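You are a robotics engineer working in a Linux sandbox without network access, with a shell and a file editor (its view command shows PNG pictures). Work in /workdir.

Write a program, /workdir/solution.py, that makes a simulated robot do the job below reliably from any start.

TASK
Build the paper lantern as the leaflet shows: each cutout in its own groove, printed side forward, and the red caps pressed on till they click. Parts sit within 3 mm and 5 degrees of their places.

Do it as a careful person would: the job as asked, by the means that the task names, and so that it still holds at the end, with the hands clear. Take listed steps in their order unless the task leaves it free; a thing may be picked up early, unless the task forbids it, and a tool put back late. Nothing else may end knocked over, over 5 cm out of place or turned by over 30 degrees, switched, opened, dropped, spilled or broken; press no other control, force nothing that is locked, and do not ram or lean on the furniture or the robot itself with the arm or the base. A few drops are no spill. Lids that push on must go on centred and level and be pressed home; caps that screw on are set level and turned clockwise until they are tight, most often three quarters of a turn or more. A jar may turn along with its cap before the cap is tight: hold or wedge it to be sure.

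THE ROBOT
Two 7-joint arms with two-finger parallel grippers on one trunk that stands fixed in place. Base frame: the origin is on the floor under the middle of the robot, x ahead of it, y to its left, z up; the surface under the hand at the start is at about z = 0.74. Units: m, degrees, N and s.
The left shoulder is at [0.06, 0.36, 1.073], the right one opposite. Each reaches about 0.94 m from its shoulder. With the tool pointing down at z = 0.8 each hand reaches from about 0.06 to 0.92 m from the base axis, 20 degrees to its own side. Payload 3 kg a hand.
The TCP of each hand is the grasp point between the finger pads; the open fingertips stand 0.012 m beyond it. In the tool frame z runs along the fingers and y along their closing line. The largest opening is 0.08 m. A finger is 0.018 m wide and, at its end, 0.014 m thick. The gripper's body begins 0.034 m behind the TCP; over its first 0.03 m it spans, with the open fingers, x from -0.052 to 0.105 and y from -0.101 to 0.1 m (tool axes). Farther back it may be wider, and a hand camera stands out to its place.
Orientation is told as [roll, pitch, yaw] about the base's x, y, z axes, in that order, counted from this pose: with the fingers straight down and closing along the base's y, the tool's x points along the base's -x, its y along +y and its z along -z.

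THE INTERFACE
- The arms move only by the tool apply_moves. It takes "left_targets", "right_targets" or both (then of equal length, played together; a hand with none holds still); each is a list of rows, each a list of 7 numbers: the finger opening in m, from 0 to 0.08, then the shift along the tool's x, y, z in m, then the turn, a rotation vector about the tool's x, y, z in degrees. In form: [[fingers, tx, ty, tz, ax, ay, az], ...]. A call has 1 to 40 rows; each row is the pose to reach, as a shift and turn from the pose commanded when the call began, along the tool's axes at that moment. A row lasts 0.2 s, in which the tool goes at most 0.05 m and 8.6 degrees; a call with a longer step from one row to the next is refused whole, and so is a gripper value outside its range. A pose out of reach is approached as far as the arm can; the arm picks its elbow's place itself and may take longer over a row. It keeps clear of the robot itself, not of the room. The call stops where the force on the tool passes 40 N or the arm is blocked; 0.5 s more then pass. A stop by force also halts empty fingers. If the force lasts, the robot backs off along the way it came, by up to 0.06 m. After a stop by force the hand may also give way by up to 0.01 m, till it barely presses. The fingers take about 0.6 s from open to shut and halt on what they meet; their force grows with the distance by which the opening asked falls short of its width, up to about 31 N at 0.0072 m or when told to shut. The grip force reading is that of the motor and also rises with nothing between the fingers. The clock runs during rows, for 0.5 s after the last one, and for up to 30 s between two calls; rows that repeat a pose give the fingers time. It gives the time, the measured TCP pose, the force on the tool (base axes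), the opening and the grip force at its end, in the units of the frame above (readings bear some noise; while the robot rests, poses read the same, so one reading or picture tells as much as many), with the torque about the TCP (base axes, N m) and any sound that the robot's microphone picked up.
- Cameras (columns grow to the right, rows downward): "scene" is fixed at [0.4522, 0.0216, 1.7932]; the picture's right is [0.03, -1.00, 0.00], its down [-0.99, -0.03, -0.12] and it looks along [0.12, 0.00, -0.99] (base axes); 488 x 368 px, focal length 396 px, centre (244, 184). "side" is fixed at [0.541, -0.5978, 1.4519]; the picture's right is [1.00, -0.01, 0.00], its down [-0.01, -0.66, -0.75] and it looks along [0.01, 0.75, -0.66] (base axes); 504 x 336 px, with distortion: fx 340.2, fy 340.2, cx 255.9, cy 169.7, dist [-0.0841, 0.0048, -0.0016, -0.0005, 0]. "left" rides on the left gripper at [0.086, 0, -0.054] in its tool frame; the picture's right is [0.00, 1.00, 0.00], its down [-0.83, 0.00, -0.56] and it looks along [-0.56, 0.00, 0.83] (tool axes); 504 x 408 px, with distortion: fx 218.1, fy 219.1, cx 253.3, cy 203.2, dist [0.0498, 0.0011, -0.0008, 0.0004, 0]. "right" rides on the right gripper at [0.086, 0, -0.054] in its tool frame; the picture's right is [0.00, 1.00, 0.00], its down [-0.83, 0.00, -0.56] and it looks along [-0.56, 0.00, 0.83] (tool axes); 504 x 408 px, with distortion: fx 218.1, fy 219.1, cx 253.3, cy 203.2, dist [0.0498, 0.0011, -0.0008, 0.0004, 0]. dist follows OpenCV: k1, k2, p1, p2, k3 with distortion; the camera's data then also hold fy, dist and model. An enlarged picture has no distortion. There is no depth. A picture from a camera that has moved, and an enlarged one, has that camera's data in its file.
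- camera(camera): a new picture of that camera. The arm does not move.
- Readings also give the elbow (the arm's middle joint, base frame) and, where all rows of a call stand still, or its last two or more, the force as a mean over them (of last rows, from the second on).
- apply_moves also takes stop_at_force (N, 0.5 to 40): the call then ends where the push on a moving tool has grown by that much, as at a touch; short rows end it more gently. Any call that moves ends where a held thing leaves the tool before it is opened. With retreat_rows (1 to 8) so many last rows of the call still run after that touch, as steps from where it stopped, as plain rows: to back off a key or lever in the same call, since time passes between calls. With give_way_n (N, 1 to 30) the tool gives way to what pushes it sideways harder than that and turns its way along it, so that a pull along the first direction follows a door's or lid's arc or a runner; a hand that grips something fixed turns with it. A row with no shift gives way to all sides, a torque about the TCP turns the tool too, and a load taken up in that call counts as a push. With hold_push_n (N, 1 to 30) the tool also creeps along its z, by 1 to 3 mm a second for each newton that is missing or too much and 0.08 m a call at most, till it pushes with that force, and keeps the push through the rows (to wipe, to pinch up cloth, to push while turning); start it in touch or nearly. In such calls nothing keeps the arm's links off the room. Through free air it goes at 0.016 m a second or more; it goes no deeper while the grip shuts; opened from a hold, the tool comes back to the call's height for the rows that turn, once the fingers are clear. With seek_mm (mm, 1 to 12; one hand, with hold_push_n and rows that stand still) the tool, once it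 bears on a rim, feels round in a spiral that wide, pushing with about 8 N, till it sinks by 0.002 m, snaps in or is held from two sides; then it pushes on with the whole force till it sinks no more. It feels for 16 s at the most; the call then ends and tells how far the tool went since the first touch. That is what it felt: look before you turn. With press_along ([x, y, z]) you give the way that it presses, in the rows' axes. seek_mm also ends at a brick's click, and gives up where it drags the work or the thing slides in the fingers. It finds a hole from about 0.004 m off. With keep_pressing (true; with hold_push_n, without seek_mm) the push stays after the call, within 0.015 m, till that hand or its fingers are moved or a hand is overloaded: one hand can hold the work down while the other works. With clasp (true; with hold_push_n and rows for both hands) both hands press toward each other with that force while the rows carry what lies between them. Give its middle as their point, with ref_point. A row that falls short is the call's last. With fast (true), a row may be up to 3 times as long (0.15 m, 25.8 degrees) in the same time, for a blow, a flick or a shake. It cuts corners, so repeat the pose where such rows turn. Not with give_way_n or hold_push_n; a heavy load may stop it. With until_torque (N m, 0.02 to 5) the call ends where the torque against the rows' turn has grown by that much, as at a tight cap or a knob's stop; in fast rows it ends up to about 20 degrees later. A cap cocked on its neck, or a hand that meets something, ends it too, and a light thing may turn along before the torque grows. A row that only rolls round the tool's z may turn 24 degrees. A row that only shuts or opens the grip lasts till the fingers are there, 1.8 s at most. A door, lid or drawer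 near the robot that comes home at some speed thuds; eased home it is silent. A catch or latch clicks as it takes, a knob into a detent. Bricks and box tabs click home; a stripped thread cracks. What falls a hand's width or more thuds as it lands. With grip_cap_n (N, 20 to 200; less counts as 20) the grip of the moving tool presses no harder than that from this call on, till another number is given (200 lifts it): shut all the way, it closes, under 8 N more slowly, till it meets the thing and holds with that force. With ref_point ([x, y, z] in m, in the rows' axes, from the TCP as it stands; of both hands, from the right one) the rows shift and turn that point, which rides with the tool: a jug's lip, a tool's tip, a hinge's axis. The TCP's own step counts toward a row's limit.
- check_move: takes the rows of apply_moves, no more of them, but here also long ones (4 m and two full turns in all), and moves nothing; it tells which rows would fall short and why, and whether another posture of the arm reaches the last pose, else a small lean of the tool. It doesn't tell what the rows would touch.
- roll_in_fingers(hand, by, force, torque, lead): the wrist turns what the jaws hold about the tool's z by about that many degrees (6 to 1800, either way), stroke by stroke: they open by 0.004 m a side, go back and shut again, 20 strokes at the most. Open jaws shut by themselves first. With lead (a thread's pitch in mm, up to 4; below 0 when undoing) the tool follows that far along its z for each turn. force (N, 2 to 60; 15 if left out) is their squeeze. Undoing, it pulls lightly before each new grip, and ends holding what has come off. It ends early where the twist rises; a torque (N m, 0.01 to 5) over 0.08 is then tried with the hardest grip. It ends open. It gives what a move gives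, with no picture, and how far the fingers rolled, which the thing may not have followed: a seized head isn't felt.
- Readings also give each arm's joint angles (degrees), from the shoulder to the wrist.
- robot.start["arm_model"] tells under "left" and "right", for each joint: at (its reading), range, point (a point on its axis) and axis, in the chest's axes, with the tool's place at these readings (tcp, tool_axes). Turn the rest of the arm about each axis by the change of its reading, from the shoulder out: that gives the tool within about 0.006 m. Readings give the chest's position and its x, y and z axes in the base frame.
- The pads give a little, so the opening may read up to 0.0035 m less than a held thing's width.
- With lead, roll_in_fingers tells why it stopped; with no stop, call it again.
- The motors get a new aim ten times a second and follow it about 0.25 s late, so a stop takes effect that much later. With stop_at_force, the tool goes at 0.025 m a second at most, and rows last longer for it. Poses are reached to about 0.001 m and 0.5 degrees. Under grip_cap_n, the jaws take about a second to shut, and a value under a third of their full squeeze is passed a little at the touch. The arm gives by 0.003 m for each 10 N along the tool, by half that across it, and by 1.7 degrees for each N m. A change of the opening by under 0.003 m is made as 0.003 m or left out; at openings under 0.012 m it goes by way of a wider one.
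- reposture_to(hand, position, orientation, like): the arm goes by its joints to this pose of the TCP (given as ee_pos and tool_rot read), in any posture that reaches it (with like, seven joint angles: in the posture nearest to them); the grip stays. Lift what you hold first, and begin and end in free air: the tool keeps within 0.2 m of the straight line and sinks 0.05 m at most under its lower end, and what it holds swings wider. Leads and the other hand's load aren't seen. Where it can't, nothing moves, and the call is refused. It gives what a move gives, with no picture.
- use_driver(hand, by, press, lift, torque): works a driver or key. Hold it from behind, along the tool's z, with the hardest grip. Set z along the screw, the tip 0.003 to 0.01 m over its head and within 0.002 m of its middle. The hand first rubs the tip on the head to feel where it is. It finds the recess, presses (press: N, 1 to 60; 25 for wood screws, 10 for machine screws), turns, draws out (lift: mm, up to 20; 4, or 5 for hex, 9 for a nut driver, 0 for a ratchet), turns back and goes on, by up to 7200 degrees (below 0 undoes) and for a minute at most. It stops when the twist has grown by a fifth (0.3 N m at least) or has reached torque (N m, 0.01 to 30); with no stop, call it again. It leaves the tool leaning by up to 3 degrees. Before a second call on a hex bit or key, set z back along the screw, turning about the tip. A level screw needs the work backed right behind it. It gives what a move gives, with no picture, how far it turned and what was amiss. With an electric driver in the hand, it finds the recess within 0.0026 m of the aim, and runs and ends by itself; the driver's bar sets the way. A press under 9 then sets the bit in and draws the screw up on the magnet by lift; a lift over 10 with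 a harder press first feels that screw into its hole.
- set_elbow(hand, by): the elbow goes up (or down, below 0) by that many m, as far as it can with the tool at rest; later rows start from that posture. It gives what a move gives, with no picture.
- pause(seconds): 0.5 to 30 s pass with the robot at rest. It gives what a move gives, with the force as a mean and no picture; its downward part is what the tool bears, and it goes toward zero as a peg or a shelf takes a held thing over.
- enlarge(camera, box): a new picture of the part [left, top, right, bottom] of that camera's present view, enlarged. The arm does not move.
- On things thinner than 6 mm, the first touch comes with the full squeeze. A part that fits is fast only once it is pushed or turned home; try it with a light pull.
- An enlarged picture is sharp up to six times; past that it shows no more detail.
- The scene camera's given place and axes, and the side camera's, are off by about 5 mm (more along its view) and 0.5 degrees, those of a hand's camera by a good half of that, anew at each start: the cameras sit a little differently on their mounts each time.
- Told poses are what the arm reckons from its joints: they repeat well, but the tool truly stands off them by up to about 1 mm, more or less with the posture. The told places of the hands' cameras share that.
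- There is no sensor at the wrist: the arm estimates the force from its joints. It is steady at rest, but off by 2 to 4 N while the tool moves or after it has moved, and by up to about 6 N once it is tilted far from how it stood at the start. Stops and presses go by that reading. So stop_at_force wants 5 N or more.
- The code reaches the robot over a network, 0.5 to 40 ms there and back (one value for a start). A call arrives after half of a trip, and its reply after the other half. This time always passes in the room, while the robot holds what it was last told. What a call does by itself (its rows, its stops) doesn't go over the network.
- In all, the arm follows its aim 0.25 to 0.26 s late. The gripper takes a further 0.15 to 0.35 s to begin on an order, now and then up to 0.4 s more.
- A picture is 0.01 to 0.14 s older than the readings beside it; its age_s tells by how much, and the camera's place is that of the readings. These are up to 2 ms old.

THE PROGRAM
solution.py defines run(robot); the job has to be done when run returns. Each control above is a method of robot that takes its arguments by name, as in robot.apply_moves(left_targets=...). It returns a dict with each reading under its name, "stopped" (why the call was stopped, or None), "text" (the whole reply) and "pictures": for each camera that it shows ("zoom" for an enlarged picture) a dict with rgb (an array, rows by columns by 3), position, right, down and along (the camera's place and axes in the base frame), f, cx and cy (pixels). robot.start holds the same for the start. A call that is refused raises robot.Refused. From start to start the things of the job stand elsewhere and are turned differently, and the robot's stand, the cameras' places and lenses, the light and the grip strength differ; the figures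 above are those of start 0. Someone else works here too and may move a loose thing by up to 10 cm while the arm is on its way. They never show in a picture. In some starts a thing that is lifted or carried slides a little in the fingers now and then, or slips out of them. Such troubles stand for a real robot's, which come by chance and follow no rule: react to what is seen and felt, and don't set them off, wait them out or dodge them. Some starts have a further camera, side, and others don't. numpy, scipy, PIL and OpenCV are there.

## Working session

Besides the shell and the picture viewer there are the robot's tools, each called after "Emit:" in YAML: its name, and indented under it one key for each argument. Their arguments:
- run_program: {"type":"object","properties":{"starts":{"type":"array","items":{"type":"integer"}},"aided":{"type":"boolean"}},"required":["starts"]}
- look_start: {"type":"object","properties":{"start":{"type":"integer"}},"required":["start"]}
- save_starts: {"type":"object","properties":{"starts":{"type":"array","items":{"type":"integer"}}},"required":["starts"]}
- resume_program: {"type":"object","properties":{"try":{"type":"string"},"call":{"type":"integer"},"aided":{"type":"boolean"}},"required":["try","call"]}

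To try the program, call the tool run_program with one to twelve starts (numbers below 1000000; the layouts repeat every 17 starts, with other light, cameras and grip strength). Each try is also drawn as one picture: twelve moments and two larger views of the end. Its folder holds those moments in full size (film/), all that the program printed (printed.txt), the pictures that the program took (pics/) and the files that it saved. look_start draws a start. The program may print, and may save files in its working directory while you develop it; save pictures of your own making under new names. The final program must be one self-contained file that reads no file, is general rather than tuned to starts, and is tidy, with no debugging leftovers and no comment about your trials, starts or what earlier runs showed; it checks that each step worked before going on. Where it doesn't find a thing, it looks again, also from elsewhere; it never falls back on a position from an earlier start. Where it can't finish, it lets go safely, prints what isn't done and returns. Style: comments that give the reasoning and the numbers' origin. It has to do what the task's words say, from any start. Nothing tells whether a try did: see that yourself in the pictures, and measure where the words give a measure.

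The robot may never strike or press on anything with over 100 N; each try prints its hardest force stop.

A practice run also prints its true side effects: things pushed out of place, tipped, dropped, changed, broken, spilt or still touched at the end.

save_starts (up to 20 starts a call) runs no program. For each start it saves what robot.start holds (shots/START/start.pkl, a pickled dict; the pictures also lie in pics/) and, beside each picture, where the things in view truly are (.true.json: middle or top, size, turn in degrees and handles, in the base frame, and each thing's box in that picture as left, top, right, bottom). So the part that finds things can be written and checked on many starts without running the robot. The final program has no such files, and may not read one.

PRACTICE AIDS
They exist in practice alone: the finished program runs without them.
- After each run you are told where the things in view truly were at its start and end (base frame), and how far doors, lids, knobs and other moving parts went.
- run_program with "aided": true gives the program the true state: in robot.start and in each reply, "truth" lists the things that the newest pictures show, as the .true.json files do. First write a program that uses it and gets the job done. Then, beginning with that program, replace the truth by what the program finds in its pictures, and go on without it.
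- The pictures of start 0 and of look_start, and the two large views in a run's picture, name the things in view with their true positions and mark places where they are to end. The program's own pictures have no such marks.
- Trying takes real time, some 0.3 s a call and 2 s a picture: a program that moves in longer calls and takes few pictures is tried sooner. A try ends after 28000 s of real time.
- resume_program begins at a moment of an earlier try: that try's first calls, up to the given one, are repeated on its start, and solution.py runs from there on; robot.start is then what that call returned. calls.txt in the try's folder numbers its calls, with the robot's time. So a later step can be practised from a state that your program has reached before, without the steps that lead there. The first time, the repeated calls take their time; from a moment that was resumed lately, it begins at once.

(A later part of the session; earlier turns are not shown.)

```bash
cd /workdir; cat src/35_search.py src/40_arm.py src/45_kinds.py
```

```text
class PlanView:
    """Pictures redrawn as from straight above, for finding a shape wherever and however it is turned."""

    CELL, CORNER, CELLS = 2 * MM, np.array([0.25, -0.6]), (400, 640)    # what the two arms reach

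    def __init__(self, views):
        self.views, self.spectra = views, {}
        self.places = self.CORNER + np.stack(np.indices(self.CELLS), -1) * self.CELL

    def redrawn(self, view, z):
        """The picture as if all of it lay at the level z, and which cells it covers."""
        points = np.dstack([self.places, np.full(self.CELLS, z)])
        pixels = view.project(points)[0]
        coarse = view.visible(points[2::4, 2::4].reshape(-1, 3), grow=3 * MM).reshape(np.array(self.CELLS) // 4)
        return sample(view.smooth, pixels), np.kron(ndimage.binary_erosion(coarse), np.ones((4, 4), bool))

    def spectrum(self, z):
        """Edges at the level z, as complex numbers of twice their direction: so both sides of a
        line agree, and edges that cross (the mat's grid, clutter) cancel."""
        key = round(z / MM)
        if key not in self.spectra:
            field, count = 0, 0.5
            for view in self.views:
                image, covered = self.redrawn(view, z)
                g = (cv2.Sobel(image, cv2.CV_32F, 0, 1) + 1j * cv2.Sobel(image, cv2.CV_32F, 1, 0)) / 8
                field = field + covered * (g * g).sum(2) / ((np.abs(g) ** 2).sum(2) + 10.0 ** 2)
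                count = count + covered
            self.spectra[key] = fft.fft2(ndimage.gaussian_filter(field / count, 1.3).astype(np.complex64))
        return self.spectra[key]

    def search(self, shape, z, yaws, count):
        """The upright poses at which the shape's level rims lie best on edges, best first."""
        rim = shape.sharp & (np.abs(shape.a[:, 2] - shape.b[:, 2]) < 1e-6) & (
            np.maximum(shape.n1[:, 2], shape.n2[:, 2]) > 0.9)
        a, b = shape.a[rim], shape.b[rim]
        counts = np.ceil(np.linalg.norm(b - a, axis=1) / self.CELL).astype(int)
        along = np.concatenate([(np.arange(c) + 0.5) / c for c in counts])
        steps = np.repeat(b - a, counts, axis=0)
        points = np.repeat(a, counts, axis=0) + along[:, None] * steps
        normals = -np.exp(2j * np.arctan2(steps[:, 1], steps[:, 0]))
        weights = np.linalg.norm(steps, axis=1) / np.repeat(counts, counts)
        levels = np.round(points[:, 2], 4)
        best, best_yaw = np.full(self.CELLS, -1.0), np.zeros(self.CELLS)
        for yaw in yaws:
            cells = np.round(apply(upright(0, 0, 0, yaw), points)[:, :2] / self.CELL).astype(int)
            product = 0
            for level in np.unique(levels):
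                here, template = levels == level, np.zeros(self.CELLS, np.complex64)
                np.add.at(template, tuple(cells[here].T), (weights * normals)[here] * np.exp(2j * np.radians(yaw)))
                product = product + self.spectrum(z + level) * np.conj(fft.fft2(template))
            score = fft.ifft2(product).real / weights.sum()
            best_yaw[score > best], best = yaw, np.maximum(best, score)
        peaks = np.argwhere(best == ndimage.maximum_filter(best, 9))
        peaks = sorted(map(tuple, peaks), key=lambda cell: -best[cell])[:count]
        return [upright(*self.places[cell], z, best_yaw[cell]) for cell in peaks]


# ----------------------------------------------------------------------------------------------
# One arm: reach, moves, grip and camera
# ----------------------------------------------------------------------------------------------

# From robot.start["arm_model"]: shoulder to elbow, elbow to wrist, and the wrist's place,
# which is so far behind the TCP and so far off the tool's axis.
UPPER_ARM, FOREARM, WRIST_BEHIND, WRIST_ASIDE = 0.3266, 0.3928, 0.207, 0.088
FOLDED = 0.212    # from shoulder to wrist with the elbow at the end of its range
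FOREARM_KINK = 12.1    # degrees between the forearm's roll axis and the line from elbow to wrist
WIDE_OPEN = 0.08


class Trouble(Exception):
    """A step didn't work and may be tried again. `lost` is the body that has to be found anew, if any."""

    def __init__(self, message, lost=None):
        super().__init__(message)
        self.lost = lost


class DeadEnd(Trouble):
    """Trying again helps only if a fresh look shows things to be otherwise."""


class Hand:
    def __init__(self, robot, side):
        self.robot, self.side = robot, side
        self.sign = 1 if side == "left" else -1
        model, self.lens = robot.start["arm_model"][side], robot.start["pictures"][side]
        self.shoulder = np.add(model["point"][0], robot.start["chest position"])
        self.roll_range = model["range"][6]
        self.mount = Body(None, MOUNT, (3, 3, 3, 0.4, 0.4, 0.4))    # the camera's stated error
        self.base = np.eye(4)    # brings this arm's told poses into line with the other's
        self.reply = robot.start
        self.opening = min(self.width, WIDE_OPEN)
        self.held, self.held_width, self.clicks = None, 0.0, 0
        self.offset = np.eye(4)    # from the readings to the poses that the pictures tell
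        self.T = self.reading()
        self.sync(View(self.lens, self.mount))

    @property
    def width(self):
        return self.reply[self.side + "_width"]

    @property
    def wound_up(self):
        """Straight moves let the first and third joints creep against each other, till the elbow sticks out."""
        first, _, third = self.reply[self.side + "_joint angles"][:3]
        return max(abs(first), abs(third)) > 85

    def reading(self):
        R = Rotation.from_euler("xyz", self.reply[self.side + "_tool_rot"], degrees=True).as_matrix()
        return pose(self.reply[self.side + "_ee_pos"] + self.offset[:3, 3], R @ FINGERS_DOWN @ self.offset[:3, :3])

    def sync(self, view):
        """Things are measured from the poses that the pictures tell, so bring the readings into line with those."""
        seen = view.carrier.T
        self.T = pose(self.T[:3, 3] + seen[:3, 3] - self.reading()[:3, 3], seen[:3, :3])
        self.offset = np.eye(4)
        told = self.reading()
        self.offset = pose(seen[:3, 3] - told[:3, 3], told[:3, :3].T @ seen[:3, :3])

    def spare_reach(self, T):
        """By how much (m) the arm could stretch further at this pose."""
        local = T[:3, :3].T @ (T[:3, 3] - self.shoulder) - (0, 0, WRIST_BEHIND)
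        return UPPER_ARM + FOREARM - np.hypot(np.hypot(*local[:2]) - WRIST_ASIDE, local[2])

    def posture(self, T):
        """With the elbow up: the wrist's place, its bend, how far that is turned away from downward,
        and its roll from the middle of its range (degrees)."""
        z = T[:3, 2]
        flange = T[:3, 3] - WRIST_BEHIND * z
        forearm = flange - self.shoulder
        for _ in range(4):
            aside = unit(forearm - z * (forearm @ z))
            wrist = flange - WRIST_ASIDE * aside
            line = wrist - self.shoulder
            span = np.linalg.norm(line)
            cosine = (span ** 2 + FOREARM ** 2 - UPPER_ARM ** 2) / (2 * span * FOREARM)
            dip = np.arccos(np.clip(cosine, -1, 1)) + np.radians(FOREARM_KINK)
            line /= span
            forearm = np.cos(dip) * line - np.sin(dip) * unit(UP - line * line[2])
        roll = self.sign * np.degrees(np.arctan2(-aside @ T[:3, 1], -aside @ T[:3, 0]))
        swivel = angle_between(np.cross(forearm, z), np.cross(UP, line))
        return wrist, angle_between(forearm, z), swivel, wrap(roll - np.mean(self.roll_range))

    def strain(self, T):
        """A cost that grows as the arm nears full stretch, the end of a joint or a straight wrist."""
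        spare = self.spare_reach(T) / MM
        if spare < 1.5:
            return np.inf
        wrist, bend, swivel, rolled = self.posture(T)
        roll = np.ptp(self.roll_range) / 2 - abs(rolled)
        if roll < 4 or not 12 < bend < 165 or swivel > 125 or np.linalg.norm(wrist - self.shoulder) < FOLDED + 0.03:
            return np.inf
        near_ends = max(0, 30 - roll) + max(0, 30 - bend) + max(0, swivel - 90)
        return 0.2 * max(0, 20 - spare) + 0.1 * near_ends + (165 - roll) / 200

    def within_reach(self, T, spare=1 * MM):
        """The pose, drawn in level toward the shoulder if the arm is too short for it."""
        for _ in range(4):
            lack = spare - self.spare_reach(T)
            if lack > 0:
                T = shifted(T, lack * unit((self.shoulder - T[:3, 3]) * (1, 1, 0)))
        return T

    def twist(self, T):
        """The tool's turn about its own axis, counted so that it never wraps within the wrist's range."""
        level = swing(T[:3, 2], -UP) @ T[:3, :3] @ FINGERS_DOWN
        toward = T[:3, 3] - self.shoulder
        roll = np.mean(self.roll_range) + (self.posture(T)[3] if angle_between(T[:3, 2], -UP) > 30 else 0)
        about = np.degrees(np.arctan2(toward[1], toward[0])) + self.sign * roll
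        return about + wrap(heading(level) - about)

    def line(self, A, B, step=0.04):
        """Poses from A (left out) to B: a straight line, turning the way that the wrist can."""
        (ta, tb), za = (self.twist(A), self.twist(B)), A[:3, 2]
        if gap(A, B)[1] < 20:
            tb = ta + wrap(tb - ta)
        lean = rotvec(swing(za, B[:3, 2]))
        count = int(max(gap(A, B)[0] / step, (abs(tb - ta) + 1.5 * np.linalg.norm(lean)) / 8)) + 1
        return [pose(A[:3, 3] + t * (B[:3, 3] - A[:3, 3]),
                     swing(-UP, turn(t * lean) @ za) @ turn((0, 0, ta + t * (tb - ta))) @ FINGERS_DOWN)
                for t in np.arange(1, count + 1) / count]

    def play(self, poses, **options):
        """One call of apply_moves. False if it was stopped or fell short."""
        back = inverse(self.T)
        rows = [[float(v) for v in (self.opening, *(back @ T)[:3, 3], *rotvec(back @ T))] for T in poses]
        try:
            self.reply = self.robot.apply_moves(**{self.side + "_targets": rows}, **options)
        except self.robot.Refused as refusal:
            raise Trouble(f"a move was refused ({refusal})")
        arrived = not self.reply["stopped"] and "out of reach" not in self.reply["text"]
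        self.clicks += any(sound in str(self.reply.get("heard")) for sound in ("snap", "click"))
        # Each call misses its aim by a fresh 0.3 mm or so, while the next one's rows count from the aim.
        # So after a short move the aim is the better guess of where they start, after a long one the reading.
        miss = poses[-1][:3, 3] - self.reading()[:3, 3]
        trust = max(0.0, 0.75 - gap(self.T, poses[-1])[0] / 0.2) * (arrived and np.linalg.norm(miss) < 2 * MM)
        self.T = shifted(self.reading(), trust * miss)
        self.check_load()
        return arrived

    def reposture(self, T, like):
        """Go to the pose by the joints, into the posture nearest to these angles. False if the arm can't."""
        orientation = Rotation.from_matrix(T[:3, :3] @ FINGERS_DOWN).as_euler("xyz", degrees=True)
        try:
            self.reply = self.robot.reposture_to(hand=self.side, position=T[:3, 3].tolist(),
                                                 orientation=orientation.tolist(), like=[float(a) for a in like])
        except self.robot.Refused:
            return False
        self.T = self.reading()
        self.check_load()
        return not self.reply["stopped"]

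    def check_load(self):
        if self.held and (self.width < self.held_width / 2 - 1 * MM or "left the tool" in self.reply["text"]):
            part = self.forget_load()
            raise Trouble(f"the {part.name} slipped out of the fingers", part)

    def forget_load(self):
        part, self.held = self.held, None
        part.T, part.hand = self.T @ part.T, None
        return part

    def move(self, *goals, step=0.04, rest=0, **options):
        """Go straight from goal to goal and rest at the last for so many rows. False if it didn't get there."""
        way = [T for A, B in zip((self.T, *goals), goals) for T in self.line(A, B, step)]
        poses = [self.within_reach(T) for T in way + way[-1:] * rest]
        if max(gap(self.T, T)[1] for T in goals) < 20 and len(poses) <= 40:
            return self.play(poses, **options)
        # 20 rows turn by 160 degrees at most. Turning a tilted tool swings the elbow out fast, so that goes in short pieces.
        size = 4 if max(angle_between(T[:3, 2], -UP) for T in poses) > 30 else 20
        for i in range(0, len(poses), size):
            arrived = self.play(poses[i:i + size], **options)
            self.tuck_elbow()
            if not arrived:
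                return False
        return True

    def tuck_elbow(self):
        """Bring the elbow back to the top if it has swung outward, where a wall may stand."""
        if self.sign * (self.reply[self.side + "_elbow"][1] - self.shoulder[1]) > 0.08:
            with contextlib.suppress(self.robot.Refused):
                self.reply = self.robot.set_elbow(hand=self.side, by=0.3)
                self.T = self.reading()
                self.check_load()

    def set_opening(self, opening, **options):
        self.opening = opening
        self.play([self.T], **options)

    def bodies(self):
        """The hand as the other one has to see it."""
        return [Body(gripper_shape(round(self.width / 2 / MM)), self.reading()), Body(HAND_REST, self.reading())]

    def look(self, points=None, margin=12):
        """A picture from where the hand is, enlarged to just hold these points (base frame)."""
        lens = self.lens
        size = np.array(lens["rgb"].shape[1::-1], float)
        low, high = np.zeros(2), size
        if points is not None:
            local = apply(inverse(self.T @ self.mount.T), points)
            flat = np.clip(local[:, :2] / np.maximum(local[:, 2:], 0.01), -1.3, 1.3)
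            flat *= 1 + lens.get("dist", [0])[0] * np.sum(flat ** 2, 1, keepdims=True)
            pixels = np.clip(flat * lens["f"] + (lens["cx"], lens["cy"]), 0, size)
            # Past six times, enlarging adds no detail.
            part = size * np.clip(np.max((np.ptp(pixels, axis=0) + 2 * margin) / size), 1 / 6, 1)
            low = np.clip((pixels.min(0) + pixels.max(0) - part) / 2, 0, size - part)
            high = low + part
        reply = self.robot.enlarge(camera=self.side, box=[int(round(v)) for v in (*low, *high)])
        gripper = Body(gripper_shape(round(self.width / 2 / MM * 4) / 4), np.eye(4), hand=self)
        view = View(reply["pictures"]["zoom"], self.mount, [gripper] + [self.held] * bool(self.held))
        view.carrier.T = self.base @ view.carrier.T
        self.sync(view)
        return view


class Room:
    """A map of how high things stand. Nothing on the table overhangs, so where a hand is clear of
    this map, so is its way straight up."""

    CELL, CORNER, CELLS = 2 * MM, np.array([0.0, -0.8]), (650, 850)
    MARGINS = (2, 4, 8, 14)    # mm

    def __init__(self, bodies, table):
        heights = np.full(self.CELLS, table, np.float32)
        pieces = [apply(body.T, solid.corners) for body in bodies for solid in body.shape.solids]
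        for corners in sorted(pieces, key=lambda c: c[:, 2].max()):
            cells = np.round((corners[:, 1::-1] - self.CORNER[::-1]) / self.CELL * 16).astype(np.int32)
            cv2.fillConvexPoly(heights, cv2.convexHull(cells), float(corners[:, 2].max()), shift=4)
        self.grown = [cv2.dilate(heights, cv2.getStructuringElement(cv2.MORPH_ELLIPSE, (m + 1, m + 1)))
                      for m in self.MARGINS]

    def heights(self, points, grown=0):
        cells = np.clip(np.round((points[:, :2] - self.CORNER) / self.CELL).astype(int), 0, np.array(self.CELLS) - 1)
        return self.grown[grown][cells[:, 0], cells[:, 1]]

    def margin(self, points, loose):
        """The widest of the margins (mm) that the points keep. Those not `loose` (fingertips)
        are meant to come close to what is under them."""
        kept = 0
        for i, margin in enumerate(self.MARGINS):
            if np.any(points[:, 2] - np.where(loose, margin, 0.5) * MM < self.heights(points, i)):
                break
            kept = margin
        return kept

    def clearance(self, hand, T, opening):
        """The margin that a hand, with its wrist, keeps at a pose."""
        own = hand_skin(round(opening / 2 / MM))
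        points = np.vstack([apply(T, own), hand.posture(T)[0] + WRIST_BALL])
        return self.margin(points, np.r_[own[:, 2] < 0, np.ones(len(WRIST_BALL), bool)])


WRIST_BALL = lathe([(25, -68), (55, -45), (72, 0)], sides=16).skin(8 * MM)


@functools.lru_cache(maxsize=None)
def hand_skin(half):
    return np.vstack([gripper_shape(half).skin, HAND_REST.skin])

# ----------------------------------------------------------------------------------------------
# How each kind of part is held
# ----------------------------------------------------------------------------------------------

def tool_at(x, z, spin, lean):
    """The tool's pose in a part's axes. It leans about its closing line; above 0 lifts the camera."""
    return pose((x * MM, 0, z * MM), turn((0, 0, spin)) @ FINGERS_DOWN @ turn((0, lean, 0)))


def tip_depth(lean):
    """How far (mm) the lowest corner of a fingertip, which is 18 wide, lies under the TCP."""
    return FINGERTIP * np.cos(np.radians(lean)) + 9 * abs(np.sin(np.radians(lean)))


def spins(step):
    return [(upright(0, 0, 0, a), 0.0) for a in range(0, 360, step)]


@dataclasses.dataclass(eq=False)
class Kind:
    shape: Shape
    width: float        # mm between the pads
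    room: float         # mm more than that are opened to take it
    grips: list         # (tool's pose in the part's axes, cost)
    turns: list         # (pose, cost): how else the part may be thought to stand when it is taken
    entry: float        # mm above its seat at which it meets the frame
    slack: tuple        # how far a close look may correct its pose (see Body)


def card_grips():
    """By the top bar, the TCP 3 mm under the edge. The camera lies in the card's plane and sees
    its lower corner only from beyond its end, so the hand goes toward one end."""
    grips = []
    for side, offset, lean in itertools.product((0, 180), (15, 25, 35, 45, 55, 0, -15, -30, -45), spread(24, 8)):
        G = upright(0, 0, 0, side) @ tool_at(-offset, CARD_HEIGHT - 15 + tip_depth(lean), 0, lean)
        blind = abs((G @ MOUNT)[0, 3]) < (CARD_HALF + 15) * MM
        grips.append((G, 0.08 * abs(offset - 15) + 0.15 * abs(lean) + 12 * blind))
    return grips


# A card can rock by 2.5 degrees in its stand's slot. Taking it rocked gains 5 mm of reach a degree.
ROCKED = [(pose(rotation=turn((a, 0, 0))), 0.8 * abs(a)) for a in (0, -1.2, 1.2, -2.4, 2.4)]
CARDS = Kind(CARD, 2.06, 20, card_grips(), ROCKED, WALL_TOP - FLOOR, (2, 2, 1, 1.5, 0.5, 1))
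# The fingertips stay 2.5 mm above a ring's rim, 2 mm above the roof's plate, 2.5 mm above a cap's foot.
# Beside the mat's edge a tealight or cap may have to be taken higher up, which holds it less well.
TEALIGHTS = Kind(TEALIGHT, 36.9, 14, [(tool_at(0, z + tip_depth(a), 0, a), 0.1 * abs(a) + cost)
                                      for a in spread(32, 8) for z, cost in ((8.5, 0), (12, 4))],
                 spins(10), RING_TOP - FLOOR, (2, 2, 2, 5, 5, 0.01))
ROOFS = Kind(ROOF, 26, 16, [(tool_at(0, 9 + tip_depth(a), spin, a), 0.2 * abs(a) + 3 * abs(np.cos(np.radians(spin))))
                            for a in spread(16, 8) for spin in range(0, 180, 15)],
             spins(180), PIN_TOP - WALL_TOP, (2, 2, 2, 2, 2, 2))
CAPS = Kind(CAP, 18, 12, [(tool_at(0, z + tip_depth(a), 0, a), 0.3 * abs(a) + cost)
                          for a in spread(24, 6) for z, cost in ((2.5, 0), (9.5, 6))],
            spins(10), PIN_TOP - WALL_TOP - ROOF_PLATE, (2, 2, 1, 1, 1, 0.01))


def odd_card_grips(name):
    """For a card that lies anyhow: by its faces anywhere round its rim, or across a bar with one finger
    in its window. A bar is taken with the fingertips flush with its far face, as it may lie on something."""
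    rim = [((x, 0, z), (0, 0, inward)) for x in spread(60, 20) for z, inward in ((0, 1), (CARD_HEIGHT, -1))]
    rim += [((s * CARD_HALF, 0, z), (-s, 0, 0)) for z in np.arange(15, 91, 12.5) for s in (-1, 1)]
    grips = []
    for (edge, inward), s in itertools.product(np.array(rim), (-1, 1)):
        normal = np.array([0, s, 0])
        toward = pose(edge * MM, np.column_stack([np.cross(normal, inward), normal, inward]))
        for lean in spread(45, 15):
            grips.append((toward @ pose((0, 0, (15 - tip_depth(lean)) * MM), turn((0, lean, 0))), 0.03 * abs(lean), 2.06))
        depths = [in_window(name, *(edge + d * inward)[::2]) for d in range(40)]
        bar = next((d for d in range(26) if depths[d] >= 0), None)
        if bar and depths[bar + 13] > 11:    # the finger, opened by 6, fits into the window
            for closing, lean in itertools.product((inward, -inward), spread(45, 15)):
                onto = pose((edge + bar / 2 * inward) * MM, np.column_stack([np.cross(closing, normal), closing, normal]))
                grips.append((onto @ pose((0, 0, -tip_depth(lean) * MM), turn((0, lean, 0))), 2 + 0.2 * abs(lean), bar))
    return [(G, cost, width) for G, cost, width in grips
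            if HAND_REST.outside(apply(inverse(G), CARD.skin)).min() > 5 * MM
            and gripper_shape(0).solids[0].outside(apply(inverse(G), CARD.skin)).min() > 3 * MM]


def odd_roof_grips(knob_up):
    """By the knob, or else from beneath across the middle bar, so far from the knob that the other hand can take that."""
    if knob_up:
        return [(spin @ G, cost, ROOFS.width) for G, cost in ROOFS.grips for spin, _ in ROOFS.turns]
    under = [pose((0, y * MM, ROOF_PLATE * MM), turn((180, 0, 0))) for y in (-33, 33)]
    return [(T @ tool_at(0, tip_depth(lean), spin, lean), 0.05 * abs(lean), 29.8)
            for T in under for spin in (90, 270) for lean in spread(30, 10)]


def odd_round_grips(kind):
    """Across a tealight or cap from any side. To stand it up again, the hand can lean by 50 degrees with
    the camera up or by 25 with it down; what lean is left over costs."""
    return [(tool_at(0, 10, spin, lean) @ pose((x * MM, 0, -back * MM)),
             0.02 * abs(lean) + 0.2 * max(0, lean - 50, -lean - 25) + 0.3 * abs(x) + 0.2 * back, kind.width)
            for spin in range(0, 360, 10) for lean in range(-105, 121, 15) for x in (-6, 0, 6) for back in (0, 4, 8)]


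class Part(Body):
    """A thing to be built in. `seat` is its pose in the frame's axes once it is; `slot` is a card's pose
    in the axes of its `stand` till it is taken; `rested_at` is where it was taken from."""

    def __init__(self, kind, T, name):
        super().__init__(kind.shape, T, kind.slack, name=name)
        self.kind, self.seat, self.stand, self.slot = kind, None, None, None
        self.rested_at = T
        self.shown = self.clicked = self.odd_grip = False

    def odd_grips(self):
        """(Tool's pose, cost, width in mm) of grips that won't do for setting it in, but for getting hold of it."""
        if self.kind is ROOFS:
            return odd_roof_grips(knob_up=self.T[2, 2] > 0)
        return odd_card_grips(self.name) if self.kind is CARDS else odd_round_grips(self.kind)

    def needs_hand_over(self, toward_hand):
        """Whether setting it down won't put an odd grip from this side (its own axes) right."""
        return self.kind is CARDS or self.kind is ROOFS and toward_hand[2] < 0

    def look_alikes(self, T):
        """The poses that its colour can't tell from this one: a roof's other side up, a round part turned anyhow."""
        if self.kind is CARDS:
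            return [T]
        if self.kind is ROOFS:
            return [T, T @ pose((0, 0, ROOF_PLATE * MM), turn((180, 0, 0)))]
        middle = self.patches()[0].mean(0)
        angles = [(0, 0), (180, 0), *itertools.product((45, 90, 135), range(0, 360, 45))]
        return pose(apply(T, middle) - middle) @ turns_about(Rotation.from_euler("xz", angles, degrees=True), middle)

    def like_last(self, T):
        """The diffuser is the same however it is flipped, the roof when turned round: the way nearest to its last pose."""
        axes = {"diffuser": np.eye(3), "roof": [UP]}.get(self.name, [])
        flips = turns_about(Rotation.from_rotvec(np.pi * np.vstack([np.zeros(3), *axes])), self.shape.bounds.mean(0))
        return min(T @ flips, key=lambda flipped: gap(flipped, self.T)[1])

    def patches(self):
        """Points spread evenly over its surface, and their normals."""
        if self.shape is CARD:
            cells = itertools.product(spread(72.7, 4.55), (-1, 1), np.arange(2.3, CARD_HEIGHT, 4.52))
            points = np.array([(x, y, z) for x, y, z in cells if in_window(self.name, x, z) < 0])
            return points * MM, points * (0, 1, 0)
        spacing = np.ptp(self.shape.bounds, axis=0).max() / 16
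        points = evenly(np.vstack([s.skin(spacing / 3) for s in self.shape.solids]), spacing)
        steps = np.eye(3) * 0.2 * MM
        slopes = np.stack([self.shape.outside(points + d) - self.shape.outside(points - d) for d in steps], 1) / (0.4 * MM)
        bare = np.linalg.norm(slopes, axis=1) > 0.6    # not where two of its solids meet
        return points[bare], unit(slopes[bare])
```

```bash
cd /workdir; cat src/47_colour.py src/50_bench.py
```

```text
# ----------------------------------------------------------------------------------------------
# Finding a part by its colour, however it lies
# ----------------------------------------------------------------------------------------------

TABLE_TOP = Body(Shape([box(-2000, 3000, -3000, 3000, -50, 0)]), pose((0, 0, TABLE)))


def shares(rgb):
    """The shares of red and green in a colour."""
    return rgb[..., :2] / rgb.sum(-1, keepdims=True)


def tint(rgb):
    """Those shares and the log of the brightness, each in units of how much it varies with light and camera."""
    rgb = np.asarray(rgb, np.float32) + 1
    return np.concatenate([shares(rgb) / np.float32([0.02, 0.015]), np.log(rgb.sum(-1, keepdims=True)) / 0.5], -1)


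def colour_in(view, body, others=()):
    """A body's usual colour in a picture."""
    points = apply(body.T, evenly(body.shape.skin, 4 * MM))
    shown = view.visible(points, [body], -0.1 * MM) & view.visible(points, others)
    return np.median(sample(view.smooth, view.project(points[shown])[0]), 0)


class Clue:
    """Where a picture (at half its size) has a part's colour rather than that of the known body that
    belongs there: 1 if so, 0 where it can't tell, else only -0.3, so that thin bars survive blurring.
    Only lines of sight that pass through a ball (middle, radius) can speak for the part."""

    def __init__(self, view, colour, bodies, ball):
        self.view, self.blurred = view, {}
        pixels = np.stack(np.meshgrid(*(np.arange(0, n, 2) for n in view.size)), -1)
        size, pixels = pixels.shape[:2], pixels.reshape(-1, 2)
        ends = apply(view.camera, 2 * np.c_[(pixels - view.centre) / view.f, np.ones(len(pixels))])    # 2 m deep
        depths = {}
        for body in [TABLE_TOP, *bodies, *view.blockers]:
            into = inverse(view.place(body))
            way = body.shape.entry(apply(into, view.camera[:3, 3]), apply(into, ends), 0.5 * MM)
            depths[body] = 2 * way.reshape(size)
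        solid = [body for body in depths if body.shape is not CARD]
        self.depth = np.min([depths[body] for body in solid], 0)
        seen, own = tint(view.smooth[::2, ::2]), tint(colour)
        away = np.linalg.norm(seen - own, axis=2)
        # Strong colours vary more. Where the known body looks like the part, the picture tells nothing.
        usual = 2 * (3 + 0.25 * np.linalg.norm((own - tint((1, 1, 1)))[:2])) - away
        telling = np.ones(size)
        for body, depth in depths.items():
            shows = (depth <= self.depth) & (depth < 2)
            if not shows.any():
                continue
            near = ndimage.binary_dilation(shows, iterations=2)
            typical = np.median(seen[shows], 0) if body.colour is None else tint(body.colour)
            unusual = np.linalg.norm(seen - typical, axis=2)
            if body.shape is CARD:    # it may hide the part, or show it through its window
                telling[near & (unusual < away)] = 0
            else:
                usual[near] = np.minimum(usual, unusual)[near]
                telling[near] = np.clip(telling[near], 0, max(0, np.linalg.norm(typical - own) / 2 - 0.3))
        eye = view.camera[:3, 3]
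        through = np.linalg.norm(np.cross(unit(ends - eye), ball[0] - eye), axis=1).reshape(size) < ball[1]
        self.likeness = (np.clip((usual - away) / 2, -0.3, through) * telling).astype(np.float32)

    def coverage(self, poses, points, normals, blur):
        """The likeness, blurred over so many mm, summed over the silhouette of these points at each pose."""
        view = self.view
        local = (inverse(view.camera) @ poses)[:, :3].astype(np.float32)
        x, y, z = placed = np.moveaxis(local[..., :3] @ points.T + local[..., 3:], 1, 0)
        facing = -np.sum(placed * np.moveaxis(local[..., :3] @ normals.T, 1, 0), 0)
        z = np.maximum(z, 0.01)
        sigma = np.clip(round(blur * MM * view.f / np.median(z[:, 0])) / 2, 0.3, 30)
        if (sigma, blur) not in self.blurred:
            softened = cv2.GaussianBlur(self.likeness, (0, 0), sigma)
            self.blurred[sigma, blur] = np.dstack([softened, self.depth + (4 + blur) * MM]).astype(np.float32)
        column, row = ((v / z * view.f + float(c)) / 2 for v, c in zip((x, y), view.centre))
        likeness, limit = cv2.split(cv2.remap(self.blurred[sigma, blur], column, row, cv2.INTER_LINEAR))
        # A patch's area in the picture; held in check close to the camera, where few points would count for all.
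        return np.mean(likeness * (z < limit) * np.maximum(facing, 0) / np.maximum(z, 0.2) ** 3, 1)

    def guesses(self, points, count, rng):
        """Random poses with one of these points behind a pixel of the colour, mostly low over what is known there."""
        weight = np.maximum(cv2.blur(self.likeness, (2, 2)), 0).ravel().astype(float) ** 3 + 1e-9
        row, column = np.unravel_index(rng.choice(len(weight), count, p=weight / weight.sum()), self.likeness.shape)
        rays = np.c_[(2 * np.c_[column, row] - self.view.centre) / self.view.f, np.ones(count)]
        depth = self.depth[row, column] - np.ptp(points, axis=0).max() * rng.random(count) ** 2
        poses = turns_about(Rotation.random(count, rng), np.zeros(3))
        poses[:, :3, 3] = apply(self.view.camera, rays * depth[:, None])
        poses[:, :3, 3] -= np.einsum("nij,nj->ni", poses[:, :3, :3], rng.choice(points, count))
        return poses


def hunt(views, part, bodies, spot, reach, likely):
    """The poses, within reach of a spot, at which a part best explains its colour in the views:
    best first and one for each place.

    Many guesses each keep the best of 16 random changes, in ever smaller steps and ever sharper pictures."""
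    points, normals = np.float32(part.patches())
    middle, size = part.shape.bounds.mean(0), np.ptp(points, axis=0).max()
    clues, rng = [Clue(view, part.colour, bodies, (spot, reach + size / 2)) for view in views], np.random.default_rng(0)
    angles = list(itertools.product(range(0, 360, 45), (0, 180)))
    flips = turns_about(Rotation.from_euler("yz", angles, degrees=True), middle)

    def merit(poses, fineness):
        some = rng.permutation(len(points))[:16 * fineness]
        beyond = np.linalg.norm(poses[:, :3, :3] @ middle + poses[:, :3, 3] - spot, axis=1) > reach
        return sum(clue.coverage(poses, points[some], normals[some], size / MM / fineness / 2) for clue in clues) - 1e3 * beyond

    def best_of(poses, fineness, count):
        """No place gets more than a third of them, so that a patch of like colour can't take all."""
        poses = poses[np.argsort(-merit(poses, fineness))][:20 * count]
        centres = poses[:, :3, :3] @ middle + poses[:, :3, 3]
        better_nearby = [np.sum(np.linalg.norm(centres[:i] - c, axis=1) < size / 2) for i, c in enumerate(centres)]
        return poses[np.less(better_nearby, count / 3)][:count]

    best = np.vstack([clue.guesses(points, 2000, rng) for clue in clues])
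    for fineness, count, flipped in ((8, 240, 0), (16, 90, 6), (16, 45, 4), (32, 30, 2), (64, 12, 0), (128, 6, 0)):
        best = best_of(best, fineness, count)
        # The place is often right before the turn is, so the best ones also go on turned over and round.
        best = np.vstack([best, *(T @ flips[1:] for T in best[:flipped]), np.reshape(likely, (-1, 4, 4))])
        for _ in range(12):
            steps = rng.normal(size=(16 * len(best), 6)) * rng.random((16 * len(best), 1)) / fineness
            steps[::16] = 0
            changes = turns_about(Rotation.from_rotvec(3 * steps[:, 3:]), rng.choice(points, len(steps)))
            changes[:, :3, 3] += size * steps[:, :3]
            tries = np.repeat(best, 16, axis=0) @ changes
            best = tries[16 * np.arange(len(best)) + merit(tries, fineness).reshape(-1, 16).argmax(1)]
    best = best_of(best, 128, 3)
    return best

# ----------------------------------------------------------------------------------------------
# What stands where, and moving the hands safely above it
# ----------------------------------------------------------------------------------------------

ON_MAT = TABLE + MAT_HEIGHT * MM
SAFE_HEIGHT = ON_MAT + (WALL_TOP + 30 + 15) * MM    # 15 mm over the finished lantern's knob
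FLAT = (4, 4, 1.5, 0.3, 0.3, 2)    # slack of a thing that stands level
POSTURE = (0.3, 0.3, 0.3, 0.05, 0.05, 0.05)    # slack of a told pose of the tool
TOUCH = 8.0    # N; the force reading drifts by up to 6


class OutOfView(Trouble):
    pass


def eye_pose(eye, yaw, pitch=0.0):
    """The tool's pose that puts its camera at `eye`; at pitch 0 that looks 34 degrees ahead of straight down."""
    R = turn((0, 0, yaw)) @ turn((0, pitch, 0)) @ FINGERS_DOWN
    return pose(eye - R @ MOUNT[:3, 3], R)


class Bench:
    def __init__(self, robot):
        self.hands = self.left, self.right = [Hand(robot, side) for side in ("left", "right")]
        self.mat = self.frame = self.keep_out = None
        self.stands, self.parts = [], []

    def other(self, hand):
        return self.left if hand is self.right else self.right

    def bodies(self, *without):
        """All that is known to stand on the table."""
        known = [self.mat, self.keep_out, self.frame, *self.stands, *self.parts]
        return [b for b in known if b and not b.hand and b not in without]

    def room(self, *without):
        return Room(self.bodies(*without), TABLE)

    def riders(self, body):
        """The parts that sit in the frame, or in a stand."""
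        return [p for p in self.parts if not p.hand and (p.stand is body or body is self.frame and p.seat is not None)]

    def raised(self, hand, T, spare=0.0):
        """The pose, lifted till the hand and its load pass over everything."""
        points = hand_skin(round(WIDE_OPEN / 2 / MM))
        if hand.held:
            points = np.vstack([points, apply(hand.held.T, hand.held.shape.bounds)])
        height = max([SAFE_HEIGHT] + [apply(p.T, p.shape.bounds)[:, 2].max() + 15 * MM for p in self.parts if not p.hand])
        return shifted(T, UP * max(0.0, height + spare - apply(T, points)[:, 2].min()))

    def rise(self, hand, spare=0.0):
        top = self.raised(hand, hand.T, spare)
        if gap(hand.T, top)[0] > 2 * MM and not hand.move(top, step=0.025) and hand.reply["stopped"]:
            raise Trouble(f"the {hand.side} hand was stopped on its way up")

    def travel(self, hand, goal, alone=True):
        """Up, and over to above the goal. The other hand first gets out of the way."""
        if alone:
            self.park(self.other(hand))
        if hand.wound_up:
            self.park(hand)
        hand.tuck_elbow()
        self.rise(hand)
        way = [self.raised(hand, T) for T in hand.line(hand.T, self.raised(hand, goal))]
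        if not hand.move(*way, rest=2) and hand.reply["stopped"]:
            raise Trouble(f"the {hand.side} hand was stopped on its way")

    def park(self, hand):
        """High up in front of its own shoulder. Going by the joints brings the elbow back to the top;
        the tool may sink by 50 mm on such a way."""
        home = pose(hand.shoulder + (0.29, 0.05 * hand.sign, 0.03), FINGERS_DOWN)
        if gap(hand.T, home)[0] > 0.02 or hand.wound_up:
            self.rise(hand, 0.05)
            if not hand.reposture(home, like=(0, -50, 0, 155, 0, 75, 0)):
                hand.move(home)

    def look_at(self, body, slant=20, yaws=range(-80, 81, 20), hands=None, distance=0.28, through=None):
        """A close picture of a body, `slant` degrees off straight down, from where it shows best."""
        corners = apply(body.T, body.shape.bounds)
        samples = apply(body.T, body.shape.skin[::max(1, len(body.shape.skin) // 40)]) + 2 * MM * UP
        options, room = [], self.room()
        for hand, yaw in itertools.product(hands or [h for h in self.hands if not h.held], yaws):
            eye = corners.mean(0) + turn((0, 0, yaw)) @ turn((0, -slant, 0)) @ UP * distance
            T = hand.within_reach(self.raised(hand, eye_pose(eye, yaw)), 5 * MM)
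            seen_from = (T @ MOUNT)[:3, 3]
            hidden = np.zeros(len(samples), bool)
            for other in self.bodies(through or body, self.mat, *self.riders(through or body)):
                into = inverse(other.T)
                hidden |= other.shape.hides(apply(into, seen_from), apply(into, samples), 2 * MM)
            cost = hand.strain(T) + 30 * hidden.mean() + 100 * np.linalg.norm(seen_from - eye)
            if room.clearance(hand, T, WIDE_OPEN):
                options.append((cost + 3 * gap(hand.T, T)[0], hand, T))
        cost, hand, T = min(options, key=lambda option: option[0], default=(np.inf, None, None))
        if cost == np.inf:
            raise OutOfView(f"no camera gets a view of the {body.name}")
        self.travel(hand, T)
        return hand.look(corners, margin=14)

    def look_around(self, part, place, distance):
        """Pictures from three sides of the place (a Body) where a part may lie."""
        views = []
        for yaws in ((-30, -10, 10, 30), (-110, -90, -70, -50), (50, 70, 90, 110)):
            with contextlib.suppress(OutOfView):
                views.append(self.look_at(place, 28, yaws, distance=distance, through=part))
        return views

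    def floor_under(self, points):
        """The mat's level under points that lie over it by 2 mm or more, else the table's."""
        if not self.mat:
            return TABLE
        inside = MAT.bounds.max(0) - np.abs(apply(inverse(self.mat.T), points))
        return np.where(inside[..., :2].min(-1) > 2 * MM, ON_MAT, TABLE)

    def sunk(self, body):
        """How deep a body, at the pose that pictures gave it, would lie in the mat or the table."""
        points = apply(body.T, body.shape.skin)
        return max(0.0, np.max(self.floor_under(points) - points[:, 2]))

    def note_slot(self, card):
        """A card that fell stands in a slot again if it is on edge, with its foot between a stand's posts."""
        for stand in self.stands:
            off = inverse(stand.T) @ card.T
            x, y, z = off[:3, 3] / MM
            if abs(x) < 20 and abs(y) < 70 and STAND_FLOOR / 2 < z < STAND_TOP - 5 and off[2, 2] > 0.98:
                foot = np.array([x, round(2 * y / SLOT_PITCH) * SLOT_PITCH / 2, z]) * MM
                card.stand, card.slot = stand, pose(foot, swing(off[:3, 1], (0, np.sign(off[1, 1]), 0)) @ off[:3, :3])
                card.T = stand.T @ card.slot

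    def put(self, body, T):
        """Note a new pose of a body. What sits in it goes along."""
        for part in self.riders(body):
            part.T = T @ inverse(body.T) @ part.T
        body.T = T

    def refit(self, views, body, reach=0.0, slack=None, enough=0.65):
        """Correct a standing body's pose from pictures, searching `reach` mm around; True if it is there."""
        roof = [p for p in self.riders(body) if p.kind is ROOFS]
        others, twin = self.bodies(body, *roof), Body(ROOFED_FRAME if roof else body.shape, body.T, name=body.name)
        in_slot = getattr(body, "stand", None)
        if in_slot:
            # Seen edge-on, a card is a few thin lines. Its slot holds the foot, so only its lean is open.
            twin.T, slack, reaches = body.stand.T @ body.slot, (2, 0.4, 1, 1.5, 0.3, 0.4), (1, 0.6, 0.4)
            snap(views[-1:], twin, grid_moves(spread(4, 1), about_x=spread(5, 0.25)), 0.3, others)
        else:
            turns = np.abs(body.shape.bounds[:, :2]).max() > 0.05    # the small parts are round
            coarse, fine = spread(reach, 1.5), spread(1.5, 0.5)
            snap(views[-1:], twin, grid_moves(coarse, coarse, about_z=spread(reach / 4 * turns, 1)), 0.9, others)
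            snap(views[-1:], twin, grid_moves(fine, fine, about_z=spread(0.8 * turns, 0.4)), 0.3, others)
            reaches = (1, 0.6, 0.4) if body.shape is CARD else (2.5, 1.5, 0.8, 0.4)
        # The last picture counts as it is told; those from other postures may be off by a little.
        apart = [v.carrier.loosen(POSTURE) for v in views if gap(v.carrier.T, views[-1].carrier.T)[0] > 5 * MM]
        if twin.loosen(slack or body.slack).slack is FLAT:
            twin.prior = upright(*twin.T[:2, 3], ON_MAT, heading(twin.T))
        fit(views, [twin], others, reaches, apart)
        found = twin.support > enough and twin.seen >= 12
        if found:
            # A card counts as upright in its slot. The pads will make it so: one that leans may lift its stand.
            self.put(body, pose(twin.T[:3, 3], body.T[:3, :3]) if in_slot else twin.T)
        return found
```

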